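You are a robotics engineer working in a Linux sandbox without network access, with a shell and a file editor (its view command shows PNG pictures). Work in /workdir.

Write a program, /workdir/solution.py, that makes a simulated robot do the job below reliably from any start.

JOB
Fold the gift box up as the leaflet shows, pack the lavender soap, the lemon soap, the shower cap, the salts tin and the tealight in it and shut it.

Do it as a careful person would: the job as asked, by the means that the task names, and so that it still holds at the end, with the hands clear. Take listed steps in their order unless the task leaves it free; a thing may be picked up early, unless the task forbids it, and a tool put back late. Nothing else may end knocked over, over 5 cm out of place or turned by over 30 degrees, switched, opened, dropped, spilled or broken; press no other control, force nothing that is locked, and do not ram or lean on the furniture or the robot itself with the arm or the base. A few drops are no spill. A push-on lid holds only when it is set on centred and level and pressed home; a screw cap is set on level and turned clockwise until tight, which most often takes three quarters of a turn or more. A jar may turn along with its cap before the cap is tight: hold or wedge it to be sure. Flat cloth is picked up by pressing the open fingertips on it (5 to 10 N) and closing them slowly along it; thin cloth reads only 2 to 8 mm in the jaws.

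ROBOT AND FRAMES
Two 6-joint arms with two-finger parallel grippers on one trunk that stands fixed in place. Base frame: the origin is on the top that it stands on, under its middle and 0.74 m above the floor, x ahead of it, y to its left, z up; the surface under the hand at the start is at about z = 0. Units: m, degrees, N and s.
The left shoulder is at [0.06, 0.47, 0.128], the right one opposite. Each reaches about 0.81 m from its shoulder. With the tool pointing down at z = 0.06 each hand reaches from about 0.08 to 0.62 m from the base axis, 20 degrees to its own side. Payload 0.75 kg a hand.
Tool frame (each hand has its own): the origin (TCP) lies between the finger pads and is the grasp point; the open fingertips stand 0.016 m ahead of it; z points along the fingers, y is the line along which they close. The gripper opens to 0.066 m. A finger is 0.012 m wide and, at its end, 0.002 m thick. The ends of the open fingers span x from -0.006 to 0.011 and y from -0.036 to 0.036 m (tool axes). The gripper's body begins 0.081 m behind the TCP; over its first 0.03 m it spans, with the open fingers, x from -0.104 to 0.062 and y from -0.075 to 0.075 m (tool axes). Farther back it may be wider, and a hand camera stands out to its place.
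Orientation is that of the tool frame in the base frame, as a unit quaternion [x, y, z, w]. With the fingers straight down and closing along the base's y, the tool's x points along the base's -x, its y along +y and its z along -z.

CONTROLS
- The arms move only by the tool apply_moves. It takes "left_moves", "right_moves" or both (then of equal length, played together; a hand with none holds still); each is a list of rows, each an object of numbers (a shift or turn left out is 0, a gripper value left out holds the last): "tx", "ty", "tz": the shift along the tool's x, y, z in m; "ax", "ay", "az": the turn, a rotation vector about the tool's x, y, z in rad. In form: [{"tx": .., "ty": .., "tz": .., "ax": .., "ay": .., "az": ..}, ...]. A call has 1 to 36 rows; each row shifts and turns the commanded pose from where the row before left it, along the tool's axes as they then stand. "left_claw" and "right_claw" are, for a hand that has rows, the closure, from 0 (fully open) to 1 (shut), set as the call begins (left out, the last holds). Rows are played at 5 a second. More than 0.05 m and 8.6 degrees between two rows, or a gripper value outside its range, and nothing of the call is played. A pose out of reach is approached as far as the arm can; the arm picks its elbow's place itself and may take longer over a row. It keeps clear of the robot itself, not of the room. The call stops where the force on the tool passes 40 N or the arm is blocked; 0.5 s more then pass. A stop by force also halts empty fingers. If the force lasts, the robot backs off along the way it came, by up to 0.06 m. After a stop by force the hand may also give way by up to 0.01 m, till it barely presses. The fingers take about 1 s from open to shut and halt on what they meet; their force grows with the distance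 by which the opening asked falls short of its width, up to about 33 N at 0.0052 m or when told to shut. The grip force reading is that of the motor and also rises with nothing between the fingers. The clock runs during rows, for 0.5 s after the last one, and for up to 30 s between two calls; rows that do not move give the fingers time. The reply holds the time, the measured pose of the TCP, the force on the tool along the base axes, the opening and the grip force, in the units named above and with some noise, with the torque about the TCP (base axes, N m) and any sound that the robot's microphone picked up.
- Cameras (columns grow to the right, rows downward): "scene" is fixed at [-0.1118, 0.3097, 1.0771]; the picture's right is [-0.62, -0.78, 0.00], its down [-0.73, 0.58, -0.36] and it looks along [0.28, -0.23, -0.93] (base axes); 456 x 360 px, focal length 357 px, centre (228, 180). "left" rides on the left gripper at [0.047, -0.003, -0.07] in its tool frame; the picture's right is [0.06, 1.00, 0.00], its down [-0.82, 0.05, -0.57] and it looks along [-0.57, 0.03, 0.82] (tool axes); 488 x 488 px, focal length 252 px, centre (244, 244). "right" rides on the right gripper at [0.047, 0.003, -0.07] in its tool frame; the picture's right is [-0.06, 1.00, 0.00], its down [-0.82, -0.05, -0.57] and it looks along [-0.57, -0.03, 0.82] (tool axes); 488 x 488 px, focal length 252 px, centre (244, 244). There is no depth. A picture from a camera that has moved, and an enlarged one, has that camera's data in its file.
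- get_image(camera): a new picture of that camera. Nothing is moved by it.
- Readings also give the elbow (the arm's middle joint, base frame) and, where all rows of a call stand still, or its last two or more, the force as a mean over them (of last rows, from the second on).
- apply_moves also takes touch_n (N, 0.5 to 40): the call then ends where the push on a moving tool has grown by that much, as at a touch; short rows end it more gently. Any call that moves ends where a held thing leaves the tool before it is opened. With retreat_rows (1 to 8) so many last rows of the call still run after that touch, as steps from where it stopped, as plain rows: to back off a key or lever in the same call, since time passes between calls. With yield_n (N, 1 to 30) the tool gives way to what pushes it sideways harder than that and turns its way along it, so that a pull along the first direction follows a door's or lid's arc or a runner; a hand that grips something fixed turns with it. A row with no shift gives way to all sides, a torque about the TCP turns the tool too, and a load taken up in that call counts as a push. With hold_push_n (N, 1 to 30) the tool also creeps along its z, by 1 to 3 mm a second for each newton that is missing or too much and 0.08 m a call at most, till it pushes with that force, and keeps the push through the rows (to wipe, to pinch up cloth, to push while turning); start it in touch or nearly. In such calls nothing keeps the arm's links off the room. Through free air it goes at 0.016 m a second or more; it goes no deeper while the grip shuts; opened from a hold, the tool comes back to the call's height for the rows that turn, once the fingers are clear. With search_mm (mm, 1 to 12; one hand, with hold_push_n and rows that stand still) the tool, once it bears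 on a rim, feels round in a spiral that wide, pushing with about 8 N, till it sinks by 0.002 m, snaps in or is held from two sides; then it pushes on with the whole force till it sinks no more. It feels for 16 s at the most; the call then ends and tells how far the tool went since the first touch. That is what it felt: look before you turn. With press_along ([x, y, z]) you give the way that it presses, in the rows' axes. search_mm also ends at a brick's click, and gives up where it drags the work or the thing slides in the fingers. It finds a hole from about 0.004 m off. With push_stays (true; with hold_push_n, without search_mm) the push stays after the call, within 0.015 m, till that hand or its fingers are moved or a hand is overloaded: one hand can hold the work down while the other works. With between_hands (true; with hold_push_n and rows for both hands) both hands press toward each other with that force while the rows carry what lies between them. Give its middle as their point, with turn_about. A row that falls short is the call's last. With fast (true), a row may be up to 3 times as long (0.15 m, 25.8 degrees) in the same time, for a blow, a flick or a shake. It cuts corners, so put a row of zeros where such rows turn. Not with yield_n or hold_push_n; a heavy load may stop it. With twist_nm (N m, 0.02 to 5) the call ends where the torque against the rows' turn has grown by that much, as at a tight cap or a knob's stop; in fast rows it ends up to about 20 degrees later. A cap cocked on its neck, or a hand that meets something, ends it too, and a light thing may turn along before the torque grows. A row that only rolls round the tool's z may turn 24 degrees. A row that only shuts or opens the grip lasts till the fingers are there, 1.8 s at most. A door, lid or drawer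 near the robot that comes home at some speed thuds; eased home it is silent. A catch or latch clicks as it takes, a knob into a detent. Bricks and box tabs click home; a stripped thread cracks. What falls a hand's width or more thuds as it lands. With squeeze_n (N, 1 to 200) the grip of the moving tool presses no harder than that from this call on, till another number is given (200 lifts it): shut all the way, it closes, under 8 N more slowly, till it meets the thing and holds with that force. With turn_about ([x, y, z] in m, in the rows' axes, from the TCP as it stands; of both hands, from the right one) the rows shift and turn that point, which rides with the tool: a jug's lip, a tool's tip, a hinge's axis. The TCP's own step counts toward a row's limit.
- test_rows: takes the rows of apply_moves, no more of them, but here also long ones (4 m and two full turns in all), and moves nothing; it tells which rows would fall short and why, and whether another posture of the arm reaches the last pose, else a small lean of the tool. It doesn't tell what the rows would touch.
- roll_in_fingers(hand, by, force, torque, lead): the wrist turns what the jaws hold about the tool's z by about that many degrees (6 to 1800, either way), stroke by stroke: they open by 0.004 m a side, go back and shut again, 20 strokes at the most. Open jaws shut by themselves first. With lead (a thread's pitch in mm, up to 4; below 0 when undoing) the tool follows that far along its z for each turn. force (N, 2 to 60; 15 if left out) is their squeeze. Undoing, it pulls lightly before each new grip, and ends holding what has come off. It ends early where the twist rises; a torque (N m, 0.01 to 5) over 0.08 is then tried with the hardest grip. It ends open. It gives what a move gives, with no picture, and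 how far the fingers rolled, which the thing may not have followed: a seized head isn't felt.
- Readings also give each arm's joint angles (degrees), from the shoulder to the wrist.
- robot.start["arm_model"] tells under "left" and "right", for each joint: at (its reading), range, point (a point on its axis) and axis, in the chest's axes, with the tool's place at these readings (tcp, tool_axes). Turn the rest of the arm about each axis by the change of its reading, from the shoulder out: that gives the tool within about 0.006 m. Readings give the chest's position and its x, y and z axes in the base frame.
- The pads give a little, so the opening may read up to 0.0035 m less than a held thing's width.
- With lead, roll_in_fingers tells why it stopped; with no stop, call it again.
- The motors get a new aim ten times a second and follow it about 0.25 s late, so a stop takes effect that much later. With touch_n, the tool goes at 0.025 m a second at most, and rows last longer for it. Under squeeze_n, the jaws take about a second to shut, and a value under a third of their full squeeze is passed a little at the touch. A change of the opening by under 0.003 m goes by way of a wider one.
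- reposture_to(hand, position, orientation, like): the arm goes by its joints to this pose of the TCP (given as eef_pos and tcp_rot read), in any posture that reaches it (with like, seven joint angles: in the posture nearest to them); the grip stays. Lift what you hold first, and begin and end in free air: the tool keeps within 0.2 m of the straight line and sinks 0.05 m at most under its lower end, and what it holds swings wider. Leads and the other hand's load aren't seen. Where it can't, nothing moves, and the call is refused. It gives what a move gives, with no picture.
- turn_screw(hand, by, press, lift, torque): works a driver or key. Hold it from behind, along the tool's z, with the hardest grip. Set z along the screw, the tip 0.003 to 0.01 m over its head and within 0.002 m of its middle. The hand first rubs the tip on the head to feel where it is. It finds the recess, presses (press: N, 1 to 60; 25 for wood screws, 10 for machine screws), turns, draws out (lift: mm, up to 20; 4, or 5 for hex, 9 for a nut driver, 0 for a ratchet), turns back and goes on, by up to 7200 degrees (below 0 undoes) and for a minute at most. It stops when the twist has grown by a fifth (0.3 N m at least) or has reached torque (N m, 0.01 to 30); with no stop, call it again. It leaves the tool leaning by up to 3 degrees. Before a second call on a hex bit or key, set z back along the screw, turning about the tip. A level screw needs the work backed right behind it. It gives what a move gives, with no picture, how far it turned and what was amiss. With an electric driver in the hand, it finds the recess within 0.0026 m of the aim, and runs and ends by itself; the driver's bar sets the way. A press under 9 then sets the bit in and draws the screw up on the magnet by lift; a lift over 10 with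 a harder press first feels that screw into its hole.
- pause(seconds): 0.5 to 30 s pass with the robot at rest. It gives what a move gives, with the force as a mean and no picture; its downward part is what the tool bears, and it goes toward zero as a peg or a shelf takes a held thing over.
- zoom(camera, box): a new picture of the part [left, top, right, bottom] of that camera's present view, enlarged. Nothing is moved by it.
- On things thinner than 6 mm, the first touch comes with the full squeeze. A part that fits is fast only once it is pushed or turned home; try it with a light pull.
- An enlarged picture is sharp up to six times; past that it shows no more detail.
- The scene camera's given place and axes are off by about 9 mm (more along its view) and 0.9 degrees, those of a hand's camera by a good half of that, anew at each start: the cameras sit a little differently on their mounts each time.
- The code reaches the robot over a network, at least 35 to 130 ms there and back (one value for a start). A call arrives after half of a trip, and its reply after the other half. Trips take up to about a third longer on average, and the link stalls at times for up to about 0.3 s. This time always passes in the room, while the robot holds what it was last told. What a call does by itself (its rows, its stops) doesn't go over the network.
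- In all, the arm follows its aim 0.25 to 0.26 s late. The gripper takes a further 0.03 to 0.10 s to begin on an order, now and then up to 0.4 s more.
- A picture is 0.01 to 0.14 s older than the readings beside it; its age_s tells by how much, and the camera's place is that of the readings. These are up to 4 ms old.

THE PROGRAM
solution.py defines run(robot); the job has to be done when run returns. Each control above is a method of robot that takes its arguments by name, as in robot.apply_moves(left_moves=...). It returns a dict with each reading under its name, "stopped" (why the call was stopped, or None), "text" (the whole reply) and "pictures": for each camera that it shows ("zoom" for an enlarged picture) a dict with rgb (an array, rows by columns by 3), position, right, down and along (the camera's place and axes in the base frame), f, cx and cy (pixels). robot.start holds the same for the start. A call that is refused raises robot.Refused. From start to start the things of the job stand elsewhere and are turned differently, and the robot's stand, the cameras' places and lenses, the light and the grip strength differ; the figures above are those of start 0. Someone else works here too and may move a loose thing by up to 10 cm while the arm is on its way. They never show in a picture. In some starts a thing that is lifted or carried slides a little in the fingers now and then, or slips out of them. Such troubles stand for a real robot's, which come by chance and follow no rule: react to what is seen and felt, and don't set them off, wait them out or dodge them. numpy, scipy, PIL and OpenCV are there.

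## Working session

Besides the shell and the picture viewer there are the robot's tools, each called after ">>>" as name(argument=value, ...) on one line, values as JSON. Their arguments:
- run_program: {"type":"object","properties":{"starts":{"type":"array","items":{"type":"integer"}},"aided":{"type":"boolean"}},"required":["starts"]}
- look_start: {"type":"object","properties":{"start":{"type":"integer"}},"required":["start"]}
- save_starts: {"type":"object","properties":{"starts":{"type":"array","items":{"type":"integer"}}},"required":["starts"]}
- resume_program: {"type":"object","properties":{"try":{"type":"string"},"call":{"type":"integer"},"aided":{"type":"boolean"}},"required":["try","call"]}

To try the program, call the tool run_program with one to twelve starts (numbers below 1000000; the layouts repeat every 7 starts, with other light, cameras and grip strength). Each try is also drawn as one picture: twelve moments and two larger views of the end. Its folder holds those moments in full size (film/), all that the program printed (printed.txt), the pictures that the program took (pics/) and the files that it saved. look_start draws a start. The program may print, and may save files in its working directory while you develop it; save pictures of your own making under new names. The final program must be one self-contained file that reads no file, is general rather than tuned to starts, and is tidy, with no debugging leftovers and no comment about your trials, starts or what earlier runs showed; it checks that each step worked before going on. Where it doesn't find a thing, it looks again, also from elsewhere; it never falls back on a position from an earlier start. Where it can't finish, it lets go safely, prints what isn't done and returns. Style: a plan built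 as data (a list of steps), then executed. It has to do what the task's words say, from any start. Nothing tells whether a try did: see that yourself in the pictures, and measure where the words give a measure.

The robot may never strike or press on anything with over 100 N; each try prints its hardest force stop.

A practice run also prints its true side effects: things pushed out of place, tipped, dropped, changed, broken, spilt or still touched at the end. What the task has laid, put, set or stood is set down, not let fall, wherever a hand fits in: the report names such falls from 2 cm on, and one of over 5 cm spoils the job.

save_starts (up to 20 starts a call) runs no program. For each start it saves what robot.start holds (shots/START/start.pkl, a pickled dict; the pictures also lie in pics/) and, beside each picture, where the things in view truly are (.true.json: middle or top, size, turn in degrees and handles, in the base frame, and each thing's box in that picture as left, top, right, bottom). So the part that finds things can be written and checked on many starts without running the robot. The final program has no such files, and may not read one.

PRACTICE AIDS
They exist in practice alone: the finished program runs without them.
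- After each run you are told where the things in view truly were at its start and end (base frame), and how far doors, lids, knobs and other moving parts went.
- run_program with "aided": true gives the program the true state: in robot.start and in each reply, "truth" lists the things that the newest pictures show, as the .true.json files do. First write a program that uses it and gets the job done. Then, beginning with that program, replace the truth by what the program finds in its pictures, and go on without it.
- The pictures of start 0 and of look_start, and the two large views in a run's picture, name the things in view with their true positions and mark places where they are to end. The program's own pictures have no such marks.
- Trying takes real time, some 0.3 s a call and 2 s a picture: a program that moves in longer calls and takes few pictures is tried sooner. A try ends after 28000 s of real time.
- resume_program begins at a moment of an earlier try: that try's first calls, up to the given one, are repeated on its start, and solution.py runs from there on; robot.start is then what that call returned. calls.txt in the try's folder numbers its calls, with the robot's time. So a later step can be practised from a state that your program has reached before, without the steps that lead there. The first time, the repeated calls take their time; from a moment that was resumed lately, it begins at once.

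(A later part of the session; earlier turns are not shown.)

```bash
cd /workdir && cat src/find.py src/item.py src/dev.py src/ground.py
```

```text
# ---------------------------------------------------------------- finding things
COMPASS = (turn(2, np.arange(360)) @ X)[:, :2]


def search(score, tries, spread, chance, rounds=6, keep=12):
    """Improve on some tries by scattering new ones ever closer round the best; returns the best ones and their scores."""
    scores = np.concatenate([score(chunk) for chunk in np.array_split(tries, len(tries) // 1000 + 1)])
    for k in range(rounds):
        best = np.argsort(-scores)[:keep]
        new = np.repeat(tries[best], 12, 0)
        new += chance.normal(size=new.shape) * spread * 0.6 ** k
        tries, scores = np.r_[tries[best], new], np.r_[scores[best], score(new)]
    return tries[scores.argmax()], scores.max()


def seek_box(views, angles, near, spread, chance):
    """The pose of the box (x, y, yaw), within a spread of a given one, that best covers the teal in these views."""
    tries = near + spread * chance.uniform(-1, 1, (int(np.prod(spread / vec(0.012, 0.012, 4))) + 200, 3))
    points = card_points(angles)
    points = points[chance.permutation(len(points))[:200]]
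    fields = [cv2.GaussianBlur(view.clear * (2.5 * view.teal - 1.5), (0, 0), 1.5) for view in views]

    def score(tries):
        placed = apply(flat(*tries.T), points)
        return sum(sample(field, view.project(placed)).mean(1) for view, field in zip(views, fields))
    return search(score, tries, vec(0.015, 0.015, 5), chance, 7, 25)[0]


def likeness(view, item):
    """How much each pixel looks like the item; for the white one, how light it is."""
    hue, saturation, value = np.moveaxis(view.hsv, 2, 0)
    if item.hue is None:
        return 10 * np.log(view.rgb.min(2) + 20)
    off = np.abs((hue - item.hue + 180) % 360 - 180)
    return ramp(off, 22, 12) * ramp(saturation / item.saturation, 0.25, 0.65) * ramp(value, 0.15, 0.25)


def outline_match(view, field, item, poses):
    """For each pose of an item: how well its outline fits a view, summed over the outline, and how much of it is seen."""
    eye = apply(np.linalg.inv(poses), view.pose[:3, 3])
    facing = ((eye[:, None] - item.rim) * item.normals).sum(-1) > 0
    rim = item.rim + (item.size[2] - item.skirt * facing)[..., None] * Z
    least = 1.2 * np.linalg.norm(eye[0]) / view.f
    gaps = np.maximum(vec(0.001, 0.003, 0.006), least)[:, None, None, None] * item.normals
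    inner, outer = (view.project(apply(poses, rim + s * gaps)) for s in (-1, 1))
    seen = sample(view.clear, inner) * sample(view.clear, outer)
    fit = np.clip(sample(field, inner) - sample(field, outer), -1, 1)
    if item.hue is None:
        fit -= ramp(sample(view.hsv[..., 1], inner), 0.15, 0.3)
    else:
        fit = 0.75 * fit + 0.25 * ramp(np.linalg.norm(sample(view.rgb, inner) - sample(view.rgb, outer), axis=-1), 10, 70)
    return (fit * seen).mean((0, 2)), seen.mean((0, 2))


def fit_item(views, item, near, spread, chance, count=300):
    """The pose near a given one (within spread: x, y, turn, z) at which an item fits the views best, and how well."""
    fields = [likeness(view, item) for view in views]

    def placed(tries):
        return near @ pose(tries[:, [0, 1, 3]], turn(2, tries[:, 2]))

    def score(tries):
        fit, seen = np.sum([outline_match(view, field, item, placed(tries)) for view, field in zip(views, fields)], 0)
        return fit / np.maximum(seen, 0.6 * len(views) ** 0.5) - 0.01 * ((tries / (spread + 1e-9)) ** 2)[:, [0, 1, 3]].sum(1)
    spread = vec(*spread) * (1, 1, not item.round, 1)
    best, quality = search(score, spread * chance.uniform(-1, 1, (count, 4)), np.minimum(spread, (0.004, 0.004, 10, 0.004)), chance, 7, 6)
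    return placed(best[None])[0], quality


def in_sight(view, item, card):
    """Whether neither the robot nor the card hides an item."""
    uv = view.project(apply(item.pose, 1.3 * item.rim + item.size[2] * Z))
    return sample(view.clear, uv).min() > 0.9 and cdist(uv, view.project(card)).min() > 6


def from_above(view, image, height=0.0):
    """A picture's values for the cells of the grid."""
    return sample(image, view.project(np.dstack([GRID, np.full(GRID.shape[:2], height)])))


def seek_item(views, item, allowed, chance):
    """The pose on the allowed cells at which an item fits the views best, and how well."""
    reach = item.size[1] / 2 - 0.006, np.linalg.norm(item.rim, axis=1).max() + 0.006
    rings = np.rint(vec(*reach)[:, None, None] * (turn(2, np.arange(0, 360, 30)) @ X)[:, :2] / CELL).astype(int)
    fit, seen = 0, 0
    for view in views:
        field, clear = (from_above(view, image, item.size[2]) for image in (likeness(view, item), view.clear))
        for steps in zip(*rings):
            (inner, a), (outer, b) = ([np.roll(image, -step, (0, 1)) for image in (field, clear)] for step in steps)
            fit, seen = fit + np.clip(inner - outer, -1, 1) * a * b, seen + a * b
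    total = np.where(allowed, fit / (seen + 12), -1)
    total[total < ndimage.maximum_filter(total, 9)] = -1
    peaks = GRID.reshape(-1, 2)[np.argsort(-total.ravel())[:4 if item.hue is None else 1]]
    return max((fit_item(views, item, pose((*xy, 0)), (0.012, 0.012, 90, 0), chance, 120) for xy in peaks), key=lambda fit: fit[1])


def stamp(balls, margin):
    """The cells that lie under some balls."""
    mask = np.zeros(GRID.shape[:2], "u1")
    for x, y, _, radius in balls:
        cv2.circle(mask, np.int32((vec(x, y) - CORNER)[::-1] / CELL + 0.5).tolist(), round((radius + margin) / CELL), 1, -1)
    return mask > 0


def hull(mask):
    return cv2.fillConvexPoly(np.zeros(mask.shape, "u1"), cv2.convexHull(cv2.findNonZero(np.uint8(mask))), 1) > 0


def share(views, masks):
    """For each cell, in what share of the views that see it a mask holds; one half where none does."""
    seen = [from_above(view, view.clear) > 0.9 for view in views]
    return (sum(a * b for a, b in zip(seen, masks)) + 0.05) / (sum(seen) + 0.1)


def morph(mask, how, size):
    return cv2.morphologyEx(np.uint8(mask), how, disc(size)) > 0


def map_table(views, middle):
    """The table: the plain stretch round a point on it, up to the straight edges beyond which the floor shows."""
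    plain = share(views, [from_above(view, view.hsv[..., 1]) < 0.16 for view in views])
    floor = share(views, [from_above(view, ramp(view.hsv[..., 1], 0.2, 0.24) * (1 - view.teal)) for view in views])
    floor = morph(floor > 0.55, cv2.MORPH_OPEN, 13)
    labels, _ = ndimage.label(morph(plain > 0.7, cv2.MORPH_OPEN, 7))
    near = labels[np.linalg.norm(GRID - middle, axis=-1) < 0.3]
    table = ndimage.binary_fill_holes(hull(np.isin(labels, near[near > 0])) & ~floor)
    border = table & morph(floor & ~table, cv2.MORPH_DILATE, 5)
    for _ in range(4):
        ahead = np.rint((GRID[border] - middle) @ COMPASS.T / CELL).astype(int)
        votes = np.array([np.bincount(a[a > 0], minlength=300) for a in ahead.T])
        way, steps = np.unravel_index(votes.argmax(), votes.shape)
        if votes.max() > 45:
            beyond = (GRID - middle) @ COMPASS[way] - steps * CELL
            table, border = table & (beyond < CELL), border & (beyond < -3 * CELL)
    return table


def map_things(views, table, known, middle):
    """How high things stand that are not known; a large one is taken to slope back, away from the middle."""
    masks, inner = [], ~known & (depth(table) > 0.02)
    for view in views:
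        sharp = cv2.morphologyEx(np.log(view.rgb.min(2) + 20), cv2.MORPH_GRADIENT, disc(3)) > 0.13
        marks = from_above(view, np.maximum(sharp, view.teal) * cv2.erode(view.clear, disc(5))) > 0.4
        masks.append(morph(marks & inner, cv2.MORPH_CLOSE, 11))
    things, traces = (morph((share(views, masks) > least) & inner, cv2.MORPH_OPEN, 5) for least in (0.55, 0.3))
    labels, _ = ndimage.label(things)
    large = things & (np.bincount(labels.ravel())[labels] > 300)
    large = traces & morph(large, cv2.MORPH_DILATE, 61) & (depth(~things | large) > 0.04) | large
    groups, count = ndimage.label(morph(large, cv2.MORPH_DILATE, 31))
    height = np.where(morph(things, cv2.MORPH_DILATE, 3), 0.05, -1.0)
    for k in range(1, count + 1):
        cells = morph(hull(large & (groups == k)), cv2.MORPH_DILATE, 3)
        ahead = (GRID[cells] - middle) @ COMPASS.T
        height[cells] = np.minimum(0.06 + 1.4 * (ahead[:, ahead.min(0).argmax()] - ahead.min(0).max()), 0.3)
    return height


# ---------------------------------------------------------------- the items
class Item:
    """A thing to be packed; its pose lies under its middle, with x along its length."""

    def __init__(self, name, size, slot, hue, saturation, skirt):
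        self.name, self.size, self.slot, self.round = name, vec(*size), raised(flat(*slot), CARD), size[0] == size[1]
        self.hue, self.saturation, self.skirt = hue, saturation, skirt
        self.pose, self.sure, self.packings = None, 0.6 if hue is None else 0.45, 0
        self.turns = pose(R=turn(2, np.arange(0, 180, 15) if self.round else [0]))
        x, y, z = self.size / 2
        if self.round:
            self.normals = turn(2, np.arange(0, 360, 15)) @ X
            self.rim, self.cores = x * self.normals, (x - z) * self.normals[::3]
        else:
            edge = np.array(along_sides([(x, -y), (x, y), (-x, y), (-x, -y)], 0.008))
            self.rim, self.normals = edge[:, :3] * (1, 1, 0), edge[:, [3, 2, 0]] * (1, -1, 0)
            self.cores = vec(*[(i * (x - z), j * (y - z), 0) for i in (-1, -0.33, 0.33, 1) for j in (-1, 1)])

    def balls_at(self, places):
        return with_radii(apply(places, self.cores + self.size[2] / 2 * Z), 0.575 * self.size[2])

    @property
    def balls(self):
        return self.balls_at(self.pose)


# name, size, place and turn in the box, hue (None: white), saturation, how far down its sides the colour goes
ITEMS = [("shower cap", (0.068, 0.04, 0.018), (-0.038, -0.03, 0), 341, 0.26, 0.018),
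         ("lavender soap", (0.062, 0.042, 0.02), (-0.048, 0.041, 90), 260, 0.35, 0.02),
         ("lemon soap", (0.062, 0.042, 0.02), (0.048, 0.041, 90), 52, 0.6, 0.02),
         ("salts tin", (0.05, 0.05, 0.02), (0.038, -0.028, 0), 215, 0.55, 0.006),
         ("tealight", (0.038, 0.038, 0.018), (0, 0.043, 0), None, 0, 0)]


import pickle, time, json, os, traceback
np.set_printoptions(precision=4,suppress=True,linewidth=160)
def say(*a):
    with open('log.txt','a') as f: f.write(' '.join(map(str,a))+'\n')
print=lambda *a,_p=print:(_p(*a),say('!!!',*a))
def r1(v,k=1000,d=1): return ' '.join('%g'%x for x in np.round(np.atleast_1d(v)*k,d)+0)
class Counter:
    def __init__(s,robot,n=0): s.r=robot; s.n=n; s.start=robot.start; s.Refused=robot.Refused; s.truth={}; s.pics=0; s.fresh={}
    def __getattr__(s,k):
        def f(**kw):
            out=getattr(s.r,k)(**kw); s.n+=1
            if k=='get_image':
                s.fresh={x['name']:x for x in out.get('truth') or []}; s.truth.update(s.fresh)
                pickle.dump((kw['camera'],out['pictures'][kw['camera']],s.fresh),open('pic%d.pkl'%s.n,'wb'))
            return out
        return f
def hinge_truth(T):
    seen={}
    for k,x in T.items():
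        if k.startswith('gift box ') and 'now' in x:
            k=k[9:].replace('lid ','').replace('wall top','top').replace(' wall','')
            seen[k[6:]+'+' if k.startswith('right') else k[5:]+'-' if k.startswith('left') else k]=x['now']
    return seen
Base=Cell
def load(robot,run,n):
    c=Cell(robot); d=pickle.load(open('/workdir/runs/%s/st%d.pkl'%(run,n),'rb')); c.__dict__.update(d); c.robot.n=n
    c.ground,c.free=pickle.load(open('/workdir/runs/%s/ground.pkl'%run,'rb')); c.ground=Ground(*c.ground); c.keep()
    c.belief=Belief.__new__(Belief); c.belief.former=np.zeros(59); c.belief.locked=np.zeros(59,bool); c.belief.__dict__.update(d['belief'])
    for k in ('arms','items'):
        cls=Arm if k=='arms' else Item
        for name,v in d[k].items(): o=cls.__new__(cls); o.sag=0.0; o.__dict__.update(v); getattr(c,k)[name]=o
    return c
_G=Ground.__init__
def _g(s,table,height): _G(s,table,height); s.maps=(table,height)
Ground.__init__=_g
class Cell(Base):
    def __init__(s,robot): Base.__init__(s,Counter(robot)); s.t0=time.time()
    def keep(s): pickle.dump((s.ground.maps,s.free),open('ground.pkl','wb'))
    def save(s,tag=''):
        d=dict(arms={h:a.__dict__ for h,a in s.arms.items()},items={h:a.__dict__ for h,a in s.items.items()},belief=s.belief.__dict__,box=s.box,angles=s.angles,clicks=s.clicks)
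        pickle.dump(d,open('st%d.pkl'%s.robot.n,'wb'))
    def survey(s):
        Base.survey(s); s.keep(); s.save(); say('SURVEY',s.robot.n,'cpu%.0f'%time.process_time(),s.boxerr(),*[s.itemerr(i) for i in s.items.values()])
    def boxerr(s):
        t=s.robot.fresh.get('gift box'); out='box %s %.0f'%(r1(s.box[:2,3],d=0),yaw_of(s.box))
        if t: out+=' e(%s %.1f)'%(r1(s.box[:2,3]-t['centre'][:2],d=0),(yaw_of(s.box)-t['yaw']+180)%360-180)+(' TILT %s'%t['tilt'] if t.get('tilt',0)>1.5 else '')
        return out
    def itemerr(s,i):
        t=s.robot.truth.get(i.name)
        if i.pose is None or not t: return i.name[:3]+('?' if i.pose is None else '')
        return '%s(%s %.0f)'%(i.name[:3],r1(i.pose[:3,3]+i.size[2]/2*Z-t['centre'],d=0),0 if i.round else (yaw_of(i.pose)-t['yaw']+90)%180-90)
    def play(s,paths,push=None,*a,**k):
        q0={h:s.arms[h].q for h in paths}
        try: Base.play(s,paths,push,*a,**k)
        finally:
            for h in paths:
                A=s.arms[h]; T=A.pose; B=s.box[:3,:3].T
                say(' ',s.robot.n,h[0],'t%.0f'%s.reply['t'],'at',r1(apply(np.linalg.inv(s.box),apply(T,TIP*Z)),d=0),'err',r1(B@(T-paths[h][-1])[:3,3]),'F',r1(B@A.force,1,0),'w%.1f'%(A.width*1000),'s%.0f'%(A.sag*1000) if A.sag else '',s.reply['stopped'] or '','CLICK'*s.reply['text'].count('click'),'THUD'*s.reply['text'].count('thud'),s.reply['text'][s.reply['text'].find('out of reach')-40:][:200] if 'out of reach' in s.reply['text'] else '')
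                if not A.push.any() and not s.reply['stopped']:
                    with open('track.txt','a') as f: f.write(json.dumps([h,s.robot.n,A.q.tolist(),A.goal.tolist(),ik(h,A.command).tolist(),A.bias.tolist(),q0[h].tolist(),ik(h,paths[h][max(-2,-len(paths[h]))]).tolist(),A.offset.tolist(),len(paths[h]),float(T[2,3])])+'\n')
            s.save()
    def wait(s,t): Base.wait(s,t); s.save()
    def look(s,cam,seek=False):
        old=dict(s.angles); t=time.process_time(); n=s.robot.n; s.save(); v=Base.look(s,cam,seek); T=hinge_truth(s.robot.fresh)
        say(' *',s.robot.n,cam,'x%d'%(s.robot.n-n),'%.2f'%LAST[0],s.boxerr(),*['%s=%.0f~%.0f(%s)'%(k,a,s.doubt(k),T.get(k,'')) for k,a in s.angles.items() if abs(a-old.get(k,0))>3 or abs(a-T.get(k,a))>5],'%.0fs'%(time.process_time()-t))
        s.save(); return v
    def sees(s,item,view,*spread):
        ok=Base.sees(s,item,view,*spread); say(' * sees',ok,'%.2f'%LAST[1],s.itemerr(item)); return ok
    def search(s,item):
        say('SEARCH',item.name,s.itemerr(item)); Base.search(s,item); say('  found %.2f'%LAST[1],s.itemerr(item))
    def peek(s,name): say('PEEK',name); Base.peek(s,name)
    def slid(s,box): say('SLIDE to',r1(box[:2,3],d=0),round(yaw_of(box))); Base.slid(s,box)
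LAST=[0,0]
def _wrap(owner,name,after):
    f=owner[name] if isinstance(owner,dict) else getattr(owner,name)
    def g(*a,**k):
        out=f(*a,**k); after(out,*a); return out
    owner.__setitem__(name,g) if isinstance(owner,dict) else setattr(owner,name,g)
_wrap(Belief,'after',lambda o,*a:LAST.__setitem__(0,o[2]/(o[3]+5)))
_wrap(globals(),'fit_item',lambda o,*a:LAST.__setitem__(1,o[1]))
_wrap(globals(),'seek_item',lambda o,*a:LAST.__setitem__(1,o[1]))
_wrap(globals(),'stage',lambda o,c,j:say('PART',o[0].name,o[0].action.__name__,c.robot.n,'t%.0f'%c.reply['t'],'real%.0f'%(time.time()-c.t0),getattr(o[1],'hand',''),c.boxerr()))
_wrap(globals(),'choose_grasp',lambda o,c,i,*a:say('GRASP',i.name,o[0],'to',r1(o[3][:2,3],d=0)))
_pull=pull
def pull(c,i,*a): say('PULL',i.name,r1(i.pose[:2,3],d=0)); _pull(c,i,*a); say('  pulled',r1(i.pose[:2,3],d=0))
_wrap(Fold,'check',lambda o,f,c,u:say('RESULT',f.name,'%.1f~%.1f'%(c.angles[f.name],c.doubt(f.name)),hinge_truth(c.robot.truth).get(f.name),*['%s=%.0f(%s)'%(k,c.angles[k],hinge_truth(c.robot.truth).get(k)) for k in f.hinges if k!=f.name],'OK' if f.done(c) else 'NOT DONE'))
_perform=perform
def perform(c,step): say('STEP',step.title,c.robot.n); c.save(); _perform(c,step)
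_run=run
def run(robot):
    try: _run(robot)
    except Exception as e: say(traceback.format_exc()); print('CRASH',repr(e))
def resume(robot,run,n,first,last=99):
    c=load(robot,run,n)
    try:
        for step in PLAN[first:last]: perform(c,step)
    except Exception as e: say(traceback.format_exc()); print('CRASH',repr(e))


# ---------------------------------------------------------------- the table and what stands on it
CELL, CORNER = 0.005, vec(-0.45, -0.75)
GRID = CORNER + CELL * np.stack(np.mgrid[:250, :300], -1)
ROOM = (GRID[..., 0] > -0.25) & (GRID[..., 0] < 0.6)  # a plain wall looks like the table, so the arms keep within this


def lookup(field, points, step=(CELL, CELL, 0.01)):
    n = field.ndim
    index = np.rint((points[..., :n] - np.r_[CORNER, 0][:n]) / step[:n]).astype(int)
    return field[tuple(np.clip(index[..., k], 0, field.shape[k] - 1) for k in range(n))]


def depth(mask):
    """How far each cell lies inside a mask (below 0: outside)."""
    return CELL * (ndimage.distance_transform_edt(mask) - ndimage.distance_transform_edt(~mask))


class Ground:
    """Where the table bears, and the room around things that must not be touched."""

    def __init__(self, table, height):
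        self.table = depth(table)
        solid = np.where(ROOM, height, 1)[..., None] >= 0.01 * np.arange(42)
        self.distance = ndimage.distance_transform_edt(~solid, sampling=(CELL, CELL, 0.01)).astype("f4")

    def gap(self, a):
        return (lookup(self.distance, a) - a[..., 3]).min(-1)

    def card_cost(self, boxes, card, slack=0.0, margin=0.0):
        """What each box pose costs: the card keeps off things and on the table, and what is raised off the robot."""
        costs, high = [], card[:, 2] > 0.008
        for chunk in np.array_split(boxes, len(boxes) // 100 + 1):
            a = with_radii(apply(chunk, card), 0.002)
            room = np.minimum(self.gap(a) - margin, lookup(self.table, a).min(-1) + 0.07)
            cost = 20 * np.maximum(-np.min([post_gap(a, *plinth, 0.02) for plinth in PLINTHS], 0), 0)
            if high.any():
                a = a[:, high]
                room = np.min([room, mast_gap(a, 0.02)] + [post_gap(a, SHOULDER[hand], 0.075, 1) for hand in SIGN]
                              + [post_gap(a, xy, radius - 0.008, 0.045) for xy, radius in PLINTHS], 0)
            costs.append(np.where(room > -slack, cost + 100 * np.maximum(0.012 - room, 0), np.inf))
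        return np.concatenate(costs)
```

```bash
cd /workdir && cat src/belief.py; grep -n "SEARCH\|!!!\|GRASP\|left the tool\|found\|PULL" runs/089_start38/log.txt | cut -c1-200 | head -70
```

```text
# ---------------------------------------------------------------- what is believed, and how surely
BOX, FOLDS = np.arange(3), 3 + np.arange(len(HINGES))
MOUNT = {camera: 17 + 6 * k + np.arange(6) for k, camera in enumerate(("left", "right", "scene"))}
OFFSET = {hand: 35 + 12 * k + np.arange(6) for k, hand in enumerate(SIGN)}
SWAY = {hand: OFFSET[hand] + 6 for hand in SIGN}
SWAYING = vec(0.06, 0.12, 0.12, 0.15, 0.2, 0.2)
FOLD = dict(zip(HINGES, FOLDS))
WIDEST = vec(*[145 if name.startswith("side") else 120 for name in HINGES])  # no crease stays bent farther
SURE, LOOSE = 3.8, 7  # degrees of doubt under which a fold is known, and over which it may be anywhere


def twists(points, axes):
    """The twists of turns by one degree about these axes."""
    return np.radians(np.c_[axes, np.cross(points, axes)])


def shifts(directions):
    return np.c_[0 * directions, directions]


def finger_edges(width):
    """Points on the fingertips' outline as a hand's camera sees it, in the tool frame, and their directions."""
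    lines = [((0.0087, 0.0004, 0), -X, (0.002, 0.008, 5)), ((-0.0013, 0.0004, 0), vec(-0.341, 0.09, -1), (0.003, 0.035, 10)),
             ((0.0087, 0.0021, 0), vec(-0.203, -0.431, 1), (-0.003, -0.028, 10))]
    edges = np.array([(vec(0, width / 2, 0.0156) + corner + t * way, way) for corner, way, span in lines for t in np.linspace(*span)])
    return np.r_[edges[:, 0], edges[:, 0] * (1, -1, 1)], np.r_[-edges[:, 1], edges[:, 1] * (1, -1, 1)]


class Outcome(collections.namedtuple("Outcome", "belief score found due")):
    @property
    def good(self):
        return self.found > 0.7 * self.due + 3


class Belief:
    """A Kalman filter over the box's pose, the folds, the cameras' mounts and the errors of the joints."""

    def __init__(self, start):
        self.x, spread = np.zeros(59), np.zeros(59)
        spread[BOX], spread[FOLDS], spread[MOUNT["scene"]] = (0.03, 0.03, 4), 0.1, [0.008, 0.008, 0.014] + [0.9] * 3
        self.mounts, self.last, self.former, self.locked = {}, {}, np.zeros(59), np.zeros(59, bool)
        for hand in SIGN:
            spread[MOUNT[hand]], spread[OFFSET[hand]], spread[SWAY[hand]] = [0.004, 0.004, 0.006] + [0.35] * 3, (1.3, 0.7, 0.7, 3, 1.6, 2.5), SWAYING
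            tool = pose(start[hand + "_eef_pos"], Rotation.from_quat(start[hand + "_tcp_rot"]).as_matrix())
            self.mounts[hand], self.last[hand] = np.linalg.inv(tool) @ camera_pose(start["pictures"][hand]), ik(hand, tool)
        self.P = np.diag(spread ** 2)

    def view(self, camera, picture):
        view = View(camera, picture)
        view.given = view.pose
        if camera in SIGN:
            view.q = ik(camera, view.given @ np.linalg.inv(self.mounts[camera]))
        self.aim(view, self.x)
        return view

    def tool(self, view, x):
        return fk(view.camera, view.q + x[OFFSET[view.camera]] + x[SWAY[view.camera]])

    def aim(self, view, x):
        """Put a view's camera where it truly is; returns what moves it, and by which twists."""
        mount, hand = x[MOUNT[view.camera]], view.camera
        place, index, moves = view.given, MOUNT[view.camera], np.zeros((0, 6))
        if hand in SIGN:
            points, axes, tool = chain(hand, view.q + x[OFFSET[hand]] + x[SWAY[hand]])
            place, index = tool @ self.mounts[hand], np.r_[index, OFFSET[hand], SWAY[hand]]
            moves = np.tile(twists(points, axes), (2, 1))
        view.pose = place @ pose(mount[:3], expm(np.radians(mount[3:])))
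        return index, np.r_[shifts(place[:3, :3].T), twists(view.pose[:3, 3], place[:3, :3].T), moves]

    @property
    def doubt(self):
        return np.sqrt(np.diag(self.P))

    def set(self, index, mean, spread):
        """Forget what was believed of some values."""
        self.former[index] = np.where(self.doubt[index] < LOOSE, self.x[index], self.former[index])
        self.P[index], self.P[:, index] = 0, 0
        self.x[index], self.P[index, index] = mean, np.square(spread)

    def blur(self, index, spread):
        self.P[index, index] += np.square(spread)

    def loosen(self, index, spread):
        """Doubt some values by at least this much."""
        self.P[index, index] = np.maximum(self.P[index, index], np.square(spread) * ~self.locked[index])

    def move(self, hand, q):
        """The part of the joints' errors that depends on the posture fades as the arm moves on."""
        kept, index = 0.95 * np.exp(-np.linalg.norm(q - self.last[hand]) / 40), SWAY[hand]
        self.x[index] *= kept
        self.P[index] *= kept
        self.P[:, index] *= kept
        self.blur(index, SWAYING * np.sqrt(1 - kept ** 2))
        self.last[hand] = q

    def places(self, x):
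        return flat(*x[BOX]) @ np.array(list(frames(dict(zip(HINGES, x[FOLDS]))).values()))

    def edges(self, view, x, rims):
        """Where pieces of the card's edges lie in a view, their normals, and how each value moves them."""
        places = self.places(x)
        index, moves = self.aim(view, x)
        points, directions = rim_points(places, rims)
        uv, normals = view.normals(points, directions)
        leverage = view.leverage(points, normals)
        pivots, axes = rim_points(places, CREASES)
        J = np.zeros((len(uv), len(x)))
        J[:, BOX] = leverage @ np.r_[shifts(np.array([X, Y])), twists(places[0, :3, 3], Z[None])].T
        J[:, FOLDS] = leverage @ twists(pivots, axes).T * MOVED_BY[rims[:, 0].astype(int)]
        if view.camera not in SIGN:
            J[:, FOLDS] *= self.doubt[FOLDS] > LOOSE
        J[:, index] = -leverage @ moves.T
        return uv, normals, J

    def solve(self, x, J, misses, noise, scale):
        """The values that best fit misses measured at x, with little heed to those beyond scale; and their covariance."""
        known, step = np.linalg.inv(self.P), 0 * x
        for _ in range(4):
            weights = 1 / noise ** 2 / (1 + ((misses - J @ step) / scale) ** 2) ** 2
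            information = known + (J.T * weights) @ J
            step = np.linalg.solve(information, J.T @ (weights * misses) + known @ (self.x - x))
            scale = np.maximum(0.7 * scale, 1.2)
        return x + step, np.linalg.inv(information)

    def settle(self, view, x, P, rounds):
        """Fit the card's edges to a view, beginning at x and seeking as far as P suggests."""
        for k, share in enumerate(rounds):
            if k % 2 == 0:
                self.aim(view, x)
                rims = visible_rims(view, self.places(x))
            uv, normals, J = self.edges(view, x, rims)
            reach = np.clip(share * np.sqrt(((J @ P) * J).sum(1)), 2.5, 40)
            misses, found = find_steps(view.tint, view.teal, view.clear, uv, normals, reach)
            noise = np.hypot(0.4, 0.0004 * np.linalg.norm(J[:, MOUNT[view.camera][:3]], axis=1)) * max(1, found.sum() / 25) ** 0.5
            x, fitted = self.solve(x, J[found], misses[found], noise[found], reach[found])
        return x, fitted

    def sight_fingers(self, views, width):
        """Find a hand camera's place on the gripper from the outline of the open fingertips."""
        view, index = copy.copy(views[0]), MOUNT[views[0].camera]
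        light = np.max([v.rgb.max(2) for v in views], 0)
        points, directions = finger_edges(width)
        x = self.x
        for reach in (30, 20, 10, 5, 3, 3):
            moves = self.aim(view, x)[1][:6]
            tool = self.tool(view, x)
            uv, normals = view.normals(apply(tool, points), directions @ tool[:3, :3].T)
            misses, found = find_steps(-light, ramp(light, 115, 70), 1 + 0 * light, uv, normals, np.full(len(uv), reach))
            J = np.zeros((len(uv), len(x)))
            J[:, index] = -view.leverage(apply(tool, points), normals) @ moves.T
            x, P = self.solve(x, J[found], misses[found], 0.8, reach)
        if found.mean() > 0.7:
            self.x, self.P = x, P
        return found.mean()

    def judge(self, view, x):
        """How well values explain a view: as a score, and for each panel by how many edges fit, and how many should."""
        self.aim(view, x)
        places = self.places(x)
        rims = visible_rims(view, places)
        uv, normals, J = self.edges(view, x, rims)
        reach = 1.5 + 0.0007 * np.linalg.norm(J[:, MOUNT[view.camera][:3]], axis=1)
        found = find_steps(view.tint, view.teal, view.clear, uv, normals, reach)[1]
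        pixels = view.pixels(11 if view.camera in SIGN else 7)
        teal = cast(places, view.pose[:3, 3], view.rays(pixels))[1]
        agreement = (sample(view.clear, pixels) * (2 * sample(view.teal, pixels) - 1)) @ teal
        step, loose = x - self.x, FOLDS[self.doubt[FOLDS] > LOOSE]
        step[loose] = np.minimum(np.abs(step[loose]), self.doubt[loose] * np.sqrt(6 + np.abs(step / self.doubt)[loose]))
        score = 1.4 * found.sum() - 0.4 * len(found) + agreement - step @ np.linalg.solve(self.P, step)
        score -= 20 * np.maximum(np.maximum(x[FOLDS] - WIDEST, -70 - x[FOLDS]), 0).sum()
        return score, *(np.bincount(rims[:, 0].astype(int), counted, len(NAMES)) for counted in (found, None))

    def promise(self, view, fold):
        """How well a fold would be known from a view, if all is as it is believed to be."""
        self.aim(view, self.x)
        J = self.edges(view, self.x, visible_rims(view, self.places(self.x)))[2][:, np.r_[BOX, fold]]
        return 1 / np.linalg.inv(0.1 * J.T @ J + np.diag(vec(0.003, 0.003, 1, 20) ** -2))[-1, -1]

    def fit(self, view, chance, seek):
        """The best of several fits to a view; folds in doubt are tried at all angles, one after the other."""
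        doubt, narrow = self.doubt, np.ones(len(self.x))
        narrow[FOLDS], narrow[BOX] = 6 / doubt[FOLDS], (0.012, 0.012, 4) / doubt[BOX]
        P = self.P * np.outer(*[np.minimum(narrow, 1)] * 2)
        loose = np.isin(np.arange(len(doubt)), FOLDS) & (doubt > LOOSE)

        def best(guesses, rounds):
            fits = [(self.settle(view, guess, P, rounds)[0], guess) for guess in guesses]
            return max(fits, key=lambda fit: self.judge(view, fit[0])[0])

        def in_view(x, panel):
            return sample(view.clear, view.project(apply(self.places(x)[panel], COVER[NAMES[panel]]))).any()
        guesses = [self.x, np.where(loose, self.former, self.x)][:1 + loose.any()]
        for x in guesses[:] if seek else []:
            self.aim(view, x)
            box = seek_box([view], dict(zip(HINGES, x[FOLDS])), x[BOX], 2.5 * doubt[BOX] + (0.03, 0.03, 6), chance)
            guesses.append(np.r_[box, x[len(BOX):]])
        x, start = best(guesses + list(chance.multivariate_normal(self.x, P, 2)), (2.2, 1.4, 0.8, 0.4))
        for j in np.flatnonzero(loose):
            self.aim(view, x)
            guesses = np.tile(np.where(loose, x, start if seek else self.x), (18, 1))
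            guesses[:, j] = np.linspace(-55, WIDEST[j - FOLDS[0]] - 3, len(guesses))
            x = best([x] + [guess for guess in guesses if in_view(guess, j - FOLDS[0] + 1)], (1.6, 0.7))[0]
        x, P = self.settle(view, x, P, (1.2, 0.6, 0.3, 0.1, 0))
        return x, P, self.judge(view, x)

    def take(self, view, chance, seek):
        """Take in a view if it fits; returns its score, the number of edges that fit, and of those that should."""
        x, P, (score, found, due) = self.fit(view, chance, seek)
        amiss = FOLDS[(due[1:] > 9) & (found[1:] < 0.3 * due[1:]) & (self.doubt[FOLDS] < LOOSE) & ~self.locked[FOLDS]]
        if view.camera in SIGN and 0 < len(amiss) < 4:
            trial = copy.deepcopy(self)
            trial.set(amiss, self.x[amiss], 10)
            other = trial.fit(view, chance, seek)
            if other[2][0] > score + 8:
                self.set(amiss, self.x[amiss], 10)
                x, P, (score, found, due) = other
        if found.sum() > 0.5 * due.sum() + 2:
            before, spread, loose = self.x, self.doubt, self.doubt[FOLDS] > LOOSE
            shown = found @ MOVED_BY > np.maximum(5, 0.55 * due @ MOVED_BY)
            self.x, self.P = x, P
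            self.set(FOLDS[loose & ~shown], before[FOLDS[loose & ~shown]], spread[FOLDS[loose & ~shown]])
            if view.camera not in SIGN:
                self.loosen(FOLDS[loose], LOOSE + 1)
        return score, found.sum(), due.sum()

    def after(self, views, chance, seek=False):
        """The belief after these views, with its score and the numbers of edges that fit and that should."""
        new, total = copy.deepcopy(self), np.zeros(3)
        for view in views:
            if view.camera in SIGN:
                new.move(view.camera, view.q)
            total += new.take(view, chance, seek)
        return Outcome(new, *total)


CREASES = np.array([(NAMES.index(name), *PANELS[name][1], CARD / 2, *PANELS[name][2], 0) for name in HINGES])
385:!!! fold the lid's wings and flap up: the flap does not come up
497:GRASP salts tin right to 298 -218
512:GRASP lemon soap left to -130 210
557:GRASP lemon soap left to 234 -5
564:  479 l t1065 at -166 267 441 err -211.3 232.1 366.5 F -1 -2 5 w12.1  stopped in row 16 (left hand): the held thing left the tool; the commanded pose is now the measured one  THUD 
567:SEARCH lemon soap lem(124 -11 0 -45)
568:  found 0.93 lem(7 2 0 -0)
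569:!!! pack the five items: stopped in row 16 (left hand): the held thing left the tool; the commanded pose is now the measured one
572:GRASP lemon soap left to 235 -2
588:GRASP shower cap left to 161 -85
591:SEARCH shower cap sho(12 -2 0 -1)
602:  found 0.52 sho(12 -3 0 -1)
603:GRASP shower cap left to 161 -85
606:SEARCH shower cap sho(12 -3 0 -1)
607:  found 0.60 sho(10 0 0 -1)
620:PULL tealight 26 82
623:SEARCH tealight tea(-292 -153 0 0)
634:  found 0.63 tea(10 -4 0 0)
636:GRASP tealight left to -150 190
639:SEARCH tealight tea(10 -4 0 0)
650:  found 0.61 tea(-262 -162 0 0)
651:GRASP tealight left to -150 190
654:SEARCH tealight tea(-262 -162 0 0)
675:  found 0.66 tea(11 -4 0 0)
676:GRASP tealight left to -150 190
679:SEARCH tealight tea(11 -4 0 0)
690:  found 0.63 tea(11 -4 0 0)
691:GRASP tealight left to -150 190
694:SEARCH tealight tea(11 -4 0 0)
705:  found 0.60 tea(-263 -161 0 0)
706:PULL tealight 55 74
709:SEARCH tealight tea(-263 -161 0 0)
720:  found 0.61 tea(-262 -162 0 0)
722:!!! pack the five items: the tealight does not stay put
724:GRASP tealight left to -150 210
727:SEARCH tealight tea(-262 -162 0 0)
738:  found 0.61 tea(-261 -162 0 0)
739:PULL tealight 57 73
742:SEARCH tealight tea(-261 -162 0 0)
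743:  found 0.63 tea(-304 -83 0 0)
745:GRASP tealight left to -150 210
748:SEARCH tealight tea(-304 -83 0 0)
749:  found 0.64 tea(-259 -168 0 0)
750:GRASP tealight left to -150 210
753:SEARCH tealight tea(-259 -168 0 0)
754:  found 0.62 tea(-266 -204 0 0)
755:PULL tealight 52 31
758:SEARCH tealight tea(-266 -204 0 0)
759:  found 0.63 tea(-274 -301 0 0)
761:PULL tealight 44 -66
765:!!! pack the five items: the tealight does not stay put
769:GRASP tealight right to 290 -610
772:SEARCH tealight tea(-284 -318 0 0)
783:  found 0.60 tea(-261 -163 0 0)
784:GRASP tealight left to -150 190
787:SEARCH tealight tea(-261 -163 0 0)
798:  found 0.60 tea(-262 -162 0 0)
799:PULL tealight 56 73
802:SEARCH tealight tea(-262 -162 0 0)
803:  found 0.63 tea(-303 -86 0 0)
805:GRASP tealight left to -150 190
808:SEARCH tealight tea(-303 -86 0 0)
809:  found 0.62 tea(-259 -166 0 0)
810:GRASP tealight left to -150 190
813:SEARCH tealight tea(-259 -166 0 0)
814:  found 0.62 tea(-263 -203 0 0)
815:PULL tealight 55 32
818:SEARCH tealight tea(-263 -203 0 0)
829:  found 0.64 tea(10 -3 0 0)
831:!!! pack the five items: the tealight does not stay put
```

```bash
cd /workdir && ls runs/089_start38 | grep -v "pkl" ; cat runs/089_start38/printed.txt | head -30; grep -l "left the tool" runs/08[0-9]_*/log.txt; grep -h "THUD" runs/08[0-9]_*/log.txt | cut -c1-150
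```

```text
calls.txt
film
film.png
log.txt
pics
printed.txt
solution.py
track.txt
fold the lid's wings and flap up: the flap does not come up
pack the five items: stopped in row 16 (left hand): the held thing left the tool; the commanded pose is now the measured one
pack the five items: the tealight does not stay put
pack the five items: the tealight does not stay put
pack the five items: the tealight does not stay put
pack the five items: the tealight is not to be found
pack the five items: the tealight is not to be found
pack the five items: a pose was out of reach
pack the five items: no way to get at the tealight
pack the five items: no way to get at the tealight
pack the five items: no way to get at the tealight
pack the five items: no way to get at the tealight
pack the five items: no way to get at the tealight
pack the five items: no way to get at the tealight
pack the five items: no way to get at the tealight
pack the five items: no way to get at the tealight
Stopped (it did not work in 14 more tries). Not done: pack the five items; see that wings and flap still stand; raise the back wall and shut the lid.
runs/084_start8/log.txt
runs/085_start13/log.txt
runs/086_start19/log.txt
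runs/086_start26/log.txt
runs/089_start19/log.txt
runs/089_start26/log.txt
runs/089_start35/log.txt
runs/089_start38/log.txt
  542 r t1232 at -300 197 219 err -338.6 225.3 146.3 F -5 -4 2 w20.7  stopped in row 11 (right hand): the held thing left the tool; the commanded pose
  479 l t1065 at -166 267 441 err -211.3 232.1 366.5 F -1 -2 5 w12.1  stopped in row 16 (left hand): the held thing left the tool; the commanded pose 
```

```bash
cd /workdir && sed -n 490,660p runs/089_start38/log.txt | cut -c1-170; cat tmp/pics.py
```

```text
  425 l t941 at 95 209 75 err -1.6 -0.8 3.7 F -2 2 -2 w25.9 s1    
 * 426 left x1 0.97 box 256 -195 7 e(6 -2 -0.7) 1s
RESULT wing+ 99.9~0.7 99.3 OK
STEP pack the five items 426
 * 427 scene x1 0.96 box 257 -195 8 e(7 -2 -0.4) 0s
PART salts tin pack 427 t941 real1323  box 257 -195 8 e(7 -2 -0.4)
  428 r t944 at -39 209 39 err 0.4 1.9 0.3 F 1 5 1 w0.0 s2    
GRASP salts tin right to 298 -218
  429 r t947 at -147 321 65 err -2.8 -0.5 -0.4 F -1 -1 0 w66.2     
 * sees True 0.91 sal(7 -2 0 0)
  431 r t949 at -148 316 32 err -1.3 -1 -3.3 F 0 -4 -2 w66.2     
  432 r t951 at -146 315 8 err 0 -2.2 3.2 F 0 -1 0 w66.2 s3    
  433 r t953 at -147 317 10 err -0.5 0 4.5 F 0 2 1 w49.3 s3    
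  434 r t960 at 41 -28 69 err 1.1 0.8 -4.2 F 0 -1 0 w48.8     
 * 435 right x1 0.88 box 257 -195 7 e(7 -2 -0.6) 0s
 * sees True 0.90 sal(6 -2 1 0)
  436 r t962 at 38 -25 37 err 0.2 -0.9 -1.1 F 1 0 -1 w48.8     
  437 r t964 at 39 -24 14 err 1.1 -0.1 1.4 F -1 0 5 w48.8 s1    
  438 r t966 at 39 -23 14 err 1.3 1.4 1.8 F 0 1 -1 w59.6 s1    
  439 r t968 at 40 -22 81 err 1.9 2.3 3.1 F 0 -1 -2 w59.6 s1    
 * sees True 0.95 sal(7 -3 0 0)
 * 441 scene x1 0.96 box 257 -196 8 e(7 -3 -0.2) 0s
GRASP lemon soap left to -130 210
  442 l t979 at -27 461 60 err 0.1 0.9 -4.6 F 1 -3 0 w66.3     
 * sees True 0.93 lem(12 -1 0 -1)
  444 l t981 at -28 460 33 err -1.8 1.3 -2.3 F 0 -1 0 w66.3     
  445 l t983 at -27 459 5 err -1.1 0.9 0.1 F 0 1 0 w66.3 s2    
  446 l t985 at -25 458 6 err 1 -0.7 0.6 F -1 0 -1 w41.3 s2    
  447 l t990 at -325 456 63 err 3.8 1 -6.5 F 2 2 -2 w41.3     
 * 449 left x2 0.97 box 257 -196 8 e(7 -3 -0.2) 1s
 * sees True 0.83 lem(10 1 1 -0)
  450 l t992 at -322 455 27 err 4.3 -0.2 -4.4 F 2 1 -1 w41.3     
  451 l t994 at -323 455 9 err 3.5 0 2.6 F 2 2 8 w41.4 s4    
  452 l t996 at -323 455 7 err 3.6 -0.5 0.5 F 1 0 0 w52.5 s4    
  453 l t998 at -326 454 75 err 1.2 -1.5 3.2 F 1 0 -2 w52.5 s4    
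 * sees True 0.99 lem(10 0 0 -0)
  455 r t1001 at 0 123 37 err -0.1 1.4 0 F -1 -3 0 w7.1     
  456 r t1007 at 8 -278 259 err 1.4 0.1 -2.8 F 2 -1 0 w0.1     
  457 l t1014 at 1 229 40 err 1.4 -1.2 4.3 F 0 1 1 w0.0     
  458 r t1020 at 0 123 39 err 0.1 0.5 1.6 F -1 -2 -1 w0.1     
 * 459 right x1 0.86 box 257 -196 8 e(7 -3 -0.5) 0s
  460 r t1022 at 2 121 9 err 1.8 -0.7 -2.6 F 0 -1 -1 w0.1     
  460 l t1022 at 0 229 16 err -0.3 -0.6 3.6 F 2 2 0 w0.0     
  461 r t1024 at 0 120 2 err 0.2 -1.4 -0.9 F -1 -2 2 w0.1 s3    
  461 l t1024 at -1 231 3 err -0.6 0.6 -0.9 F 0 3 8 w0.0 s-4    
  462 r t1025 at 0 120 2 err 0.2 -1.4 -0.9 F 2 3 6 w0.1 s3    
  462 l t1025 at 0 231 3 err -0.5 0.6 -0.8 F 0 1 8 w0.0 s-4    
SLIDE to 240 -158 7
  463 r t1028 at -7 131 2 err -4.8 2.6 -1.2 F 1 -5 7 w0.1 s3    
  463 l t1028 at -2 239 3 err 0.1 3.4 -0.5 F 3 -5 18 w0.0 s-4    
 * 464 scene x1 0.94 box 245 -159 8 e(6 -2 -0.6) 0s
SLIDE to 212 -125 7
  465 r t1031 at -13 132 1 err -6.4 2.2 -1.8 F 2 -7 6 w0.1 s3    
  465 l t1031 at -3 241 3 err 1.7 3.4 -0.7 F 6 -3 21 w0.0 s-4    
 * 466 scene x1 0.93 box 223 -127 9 e(6 -2 -0.7) 0s
SLIDE to 200 -75 7
  467 r t1035 at -18 138 1 err -6.1 2.3 -2.2 F 0 -4 8 w0.1 s3    
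  467 l t1035 at -4 246 3 err 1.8 2.8 -0.9 F 3 -7 22 w0.0 s-4    
 * 468 scene x1 0.93 box 208 -79 9 e(7 -2 -0.9) 0s
SLIDE to 188 -50 7
  469 r t1039 at -21 138 1 err -5.7 0.6 -2.4 F 2 -3 11 w0.1 s3    
  469 l t1039 at -4 245 3 err 2.9 -0.1 -0.8 F 5 -10 24 w0.0 s-4    
 * 470 scene x1 0.89 box 193 -53 8 e(6 -2 -0.6) 0s
  471 l t1041 at -5 243 35 err 1.1 -1.6 -3.2 F 1 0 -2 w0.0 s-4    
  471 r t1041 at -18 137 42 err -1.9 0.3 3.9 F 2 7 1 w0.1 s3    
 * 472 right x1 0.85 box 193 -52 8 e(7 -4 -0.7) 0s
PART lemon soap pack 472 t1041 real1436  box 193 -52 8 e(7 -4 -0.7)
GRASP lemon soap left to 234 -5
  473 l t1049 at -274 305 61 err 3 1.2 -4.4 F 1 0 0 w65.8     
 * sees True 0.99 lem(10 -1 0 -1)
  475 l t1051 at -276 304 32 err 1.7 0.8 -2.8 F 0 0 0 w65.8     
  476 l t1053 at -276 302 6 err 1.9 -0.7 0.7 F 0 0 0 w65.8 s3    
  477 l t1055 at -275 302 5 err 2.1 -0.9 0.5 F 0 0 -1 w41.3 s3    
  478 r t1061 at 46 -431 258 err -1.1 -1.9 -4 F 1 0 -1 w0.1 s3    
  479 l t1065 at -166 267 441 err -211.3 232.1 366.5 F -1 -2 5 w12.1  stopped in row 16 (left hand): the held thing left the tool; the commanded pose is now the measured 
  480 l t1067 at -170 271 442 err -3.5 3.7 0.6 F -1 -1 2 w0.0     
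  481 l t1068 at -168 271 443 err -2 3.4 2.4 F 0 1 -4 w66.1     
SEARCH lemon soap lem(124 -11 0 -45)
  found 0.93 lem(7 2 0 -0)
!!! pack the five items: stopped in row 16 (left hand): the held thing left the tool; the commanded pose is now the measured one
 * 485 scene x1 0.93 box 193 -50 9 e(7 -2 -0.3) 0s
PART lemon soap pack 485 t1068 real1464  box 193 -50 9 e(7 -2 -0.3)
GRASP lemon soap left to 235 -2
  486 l t1073 at -245 277 69 err -2.7 1.6 4.4 F 1 0 0 w66.1     
 * sees True 0.99 lem(10 0 0 -0)
  488 l t1075 at -239 273 38 err 0.3 -0.2 3.1 F 0 0 0 w66.1     
  489 l t1077 at -241 272 4 err -1.9 -0.7 -1.3 F -2 -2 1 w66.1 s-3    
  490 l t1079 at -240 275 4 err -0.2 2.4 -0.5 F 1 1 0 w41.3 s-3    
  491 l t1084 at 45 42 76 err -2.6 0.8 3.3 F 0 1 0 w41.3     
 * 492 left x1 0.90 box 194 -49 8 e(8 -1 -0.7) 0s
 * sees True 0.84 lem(7 -3 -2 -1)
  493 l t1086 at 44 43 34 err -3.4 -0.6 1 F -1 1 -1 w41.3     
  494 l t1088 at 44 44 6 err -3.8 0.1 -1.9 F 1 -2 4 w41.3 s-1    
  495 l t1090 at 45 43 8 err -2.8 -0.7 0.2 F 1 -5 0 w52.1 s-1    
  496 l t1092 at 45 44 76 err -2.7 -0.1 3.4 F 1 -1 0 w52.1 s-1    
 * sees True 0.97 lem(9 -1 0 -1)
 * 498 scene x1 0.90 box 194 -50 9 e(8 -2 -0.3) 0s
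PART shower cap pack 498 t1092 real1489  box 194 -50 9 e(8 -2 -0.3)
GRASP shower cap left to 161 -85
  499 l t1098 at 166 502 59 err -3.9 -1.8 -6.2 F 2 -1 0 w65.8     
 * sees False 0.34 sho(12 -2 0 -1)
SEARCH shower cap sho(12 -2 0 -1)
  504 l t1104 at 175 320 299 err 2.3 2.4 -0.5 F -1 1 -1 w65.8     
  506 r t1111 at 84 -256 303 err -1 0.2 3.1 F 1 1 2 w66.0     
  509 l t1116 at 71 284 308 err 0.7 1.6 3.7 F 0 -2 0 w65.8     
  511 r t1121 at -5 -194 303 err -2 -1.4 -0.5 F 1 -1 -1 w66.0     
  513 l t1125 at -3 275 307 err -1.3 2.2 2.7 F 0 1 -2 w65.8     
  515 r t1129 at -71 -162 302 err -1.9 -0.1 -2.1 F 1 2 2 w66.0     
  518 l t1135 at 120 165 299 err -3.1 -0.9 -0.4 F -2 4 -3 w65.8     
  520 r t1141 at 84 -96 301 err 1.1 0.3 2.2 F 2 2 2 w66.0     
  523 l t1152 at 190 501 256 err 4.5 3.9 -6 F 2 0 0 w65.8     
  524 r t1159 at 44 -433 262 err 0.2 -1 -0.5 F 1 1 0 w66.0     
  found 0.52 sho(12 -3 0 -1)
GRASP shower cap left to 161 -85
  526 l t1162 at 168 501 62 err -1.1 -3.1 -3.1 F 0 -1 1 w65.8     
 * sees False 0.27 sho(12 -3 0 -1)
SEARCH shower cap sho(12 -3 0 -1)
  found 0.60 sho(10 0 0 -1)
  531 l t1165 at 166 506 32 err -1.9 -1.1 -2.8 F -1 0 0 w65.8     
  532 l t1167 at 167 504 4 err -1.3 -3 -0.9 F -1 0 0 w65.8 s3    
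  533 l t1169 at 167 504 5 err -1.2 -3.1 0.2 F 0 1 0 w39.3 s3    
  534 l t1175 at -45 -33 88 err -7.4 -3 15.3 F 0 -3 2 w39.3     
 * 536 left x2 0.81 box 193 -50 9 e(7 -2 -0.4) 1s
 * sees False 0.34 sho(5 0 2 -1)
  537 l t1178 at -42 -30 38 err -3.7 0 5.4 F -1 4 -2 w39.3     
  538 l t1180 at -43 -31 9 err -4.9 -1.1 1.1 F 0 3 3 w39.3 s-5    
  539 l t1181 at -42 -32 5 err -4.1 -1.4 -2.7 F 1 -6 1 w50.4 s-5    
  540 l t1183 at -42 -32 71 err -4 -1.7 -1.6 F 1 -9 1 w50.4 s-5    
 * sees True 0.52 sho(7 -2 0 -1)
 * 542 scene x1 0.84 box 192 -50 8 e(6 -2 -0.6) 0s
PULL tealight 26 82
  543 l t1193 at -146 157 71 err -2 1.7 2.3 F 0 1 0 w45.1     
 * sees False 0.56 tea(-292 -153 0 0)
SEARCH tealight tea(-292 -153 0 0)
  548 l t1201 at 178 318 296 err 6 1.2 -3.8 F 1 0 -1 w66.3     
  550 r t1208 at 86 -255 301 err -0.5 1.1 1.5 F 1 0 1 w66.0     
  553 l t1212 at 70 285 306 err -0.2 2.6 2.2 F 0 -1 0 w66.3     
  555 r t1217 at -2 -193 303 err -0.6 0 -1.4 F 2 2 3 w66.0     
  557 l t1222 at -3 274 304 err -1.3 1.2 0.1 F 1 -1 1 w66.3     
  559 r t1226 at -69 -163 304 err -1.2 -0.3 0.2 F 1 3 2 w66.0     
  562 l t1232 at 122 167 299 err -1.2 1.8 0 F 1 -1 1 w66.3     
  564 r t1238 at 86 -99 301 err 2.1 -2.3 1.9 F -1 -1 0 w66.0     
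  566 l t1247 at 188 499 256 err 3.5 2 -5.8 F 1 0 1 w66.3     
  567 r t1254 at 46 -433 262 err 0.8 -0.8 0.2 F 3 0 2 w66.0     
  found 0.63 tea(10 -4 0 0)
  pulled 328 231
GRASP tealight left to -150 190
  569 l t1260 at 170 253 62 err -5.4 -3.9 -3.1 F 0 0 1 w66.3     
 * sees False -0.04 tea(10 -4 0 0)
SEARCH tealight tea(10 -4 0 0)
  574 l t1268 at 175 319 299 err 2.3 1.3 -0.4 F 0 0 -1 w66.3     
  576 r t1275 at 87 -254 301 err 0.8 2.3 1.6 F 2 1 2 w66.0     
  579 l t1280 at 71 284 306 err 0.8 2.2 2 F 0 0 -2 w66.3     
  581 r t1284 at -3 -193 301 err -1.2 -0.6 -3 F 1 1 0 w66.0     
  583 l t1288 at -3 274 306 err -1.2 0.9 2.3 F 1 -2 1 w66.3     
  585 r t1293 at -69 -164 301 err -1.5 -1.6 -3.4 F 1 0 0 w66.0     
  588 l t1299 at 120 166 298 err -2.9 0.3 -1.2 F 0 0 0 w66.3     
  590 r t1305 at 85 -100 304 err 1.7 -3 4.5 F -3 -3 -2 w66.0     
  592 l t1314 at 190 502 258 err 4.9 4.7 -4.5 F 2 -1 0 w66.3     
  593 r t1320 at 45 -432 262 err -0.6 -0.6 -0.4 F 2 -1 0 w66.0     
  found 0.61 tea(-262 -162 0 0)
GRASP tealight left to -150 190
  595 l t1327 at -124 141 67 err -6.7 -0.7 1.9 F 0 1 0 w66.3     
 * sees False 0.59 tea(-262 -162 0 0)
SEARCH tealight tea(-262 -162 0 0)
  601 l t1339 at 176 319 299 err 2.3 1.3 -0.9 F 1 0 1 w66.3     
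  603 r t1345 at 88 -256 300 err -0.4 -0.2 1 F -2 -2 -2 w66.0     
  606 l t1350 at 72 284 305 err 0.6 0.9 1.1 F 0 -1 0 w66.3     
  608 r t1355 at 1 -191 303 err 0.2 0.9 -1.2 F 1 1 1 w66.0     
  610 l t1359 at -2 274 305 err -1.4 0.5 1.4 F 1 -2 1 w66.3     
  612 r t1364 at -67 -162 302 err -0.9 0.6 -2.3 F 2 2 2 w66.0     
# montage of the program's pictures: run call call ... (or a-b)
import pickle,sys,os,cv2,numpy as np
D='/workdir/runs/'+sys.argv[1]; ims=[]; S=int(os.environ.get('S',300)); C=int(os.environ.get('C',4))
for a in sys.argv[2:]:
    lo,hi=(a.split('-')*2)[:2]
    for n in range(int(lo),int(hi)+1):
        if os.path.exists(f'{D}/pic{n}.pkl'):
            cam,pic,_=pickle.load(open(f'{D}/pic{n}.pkl','rb')); im=np.ascontiguousarray(pic['rgb'][...,::-1]); o=np.zeros((488,488,3),'u1'); o[:im.shape[0],:im.shape[1]]=im[:488,:488]
            o=cv2.resize(o,(S,S),interpolation=cv2.INTER_AREA); cv2.putText(o,f'{n} {cam}',(4,14),0,.5,(255,0,255),1); ims.append(o)
while len(ims)%C and len(ims)>C: ims.append(0*ims[0])
cv2.imwrite('/workdir/tmp/a.png',np.vstack([np.hstack(ims[k:k+C]) for k in range(0,len(ims),C)]))
```

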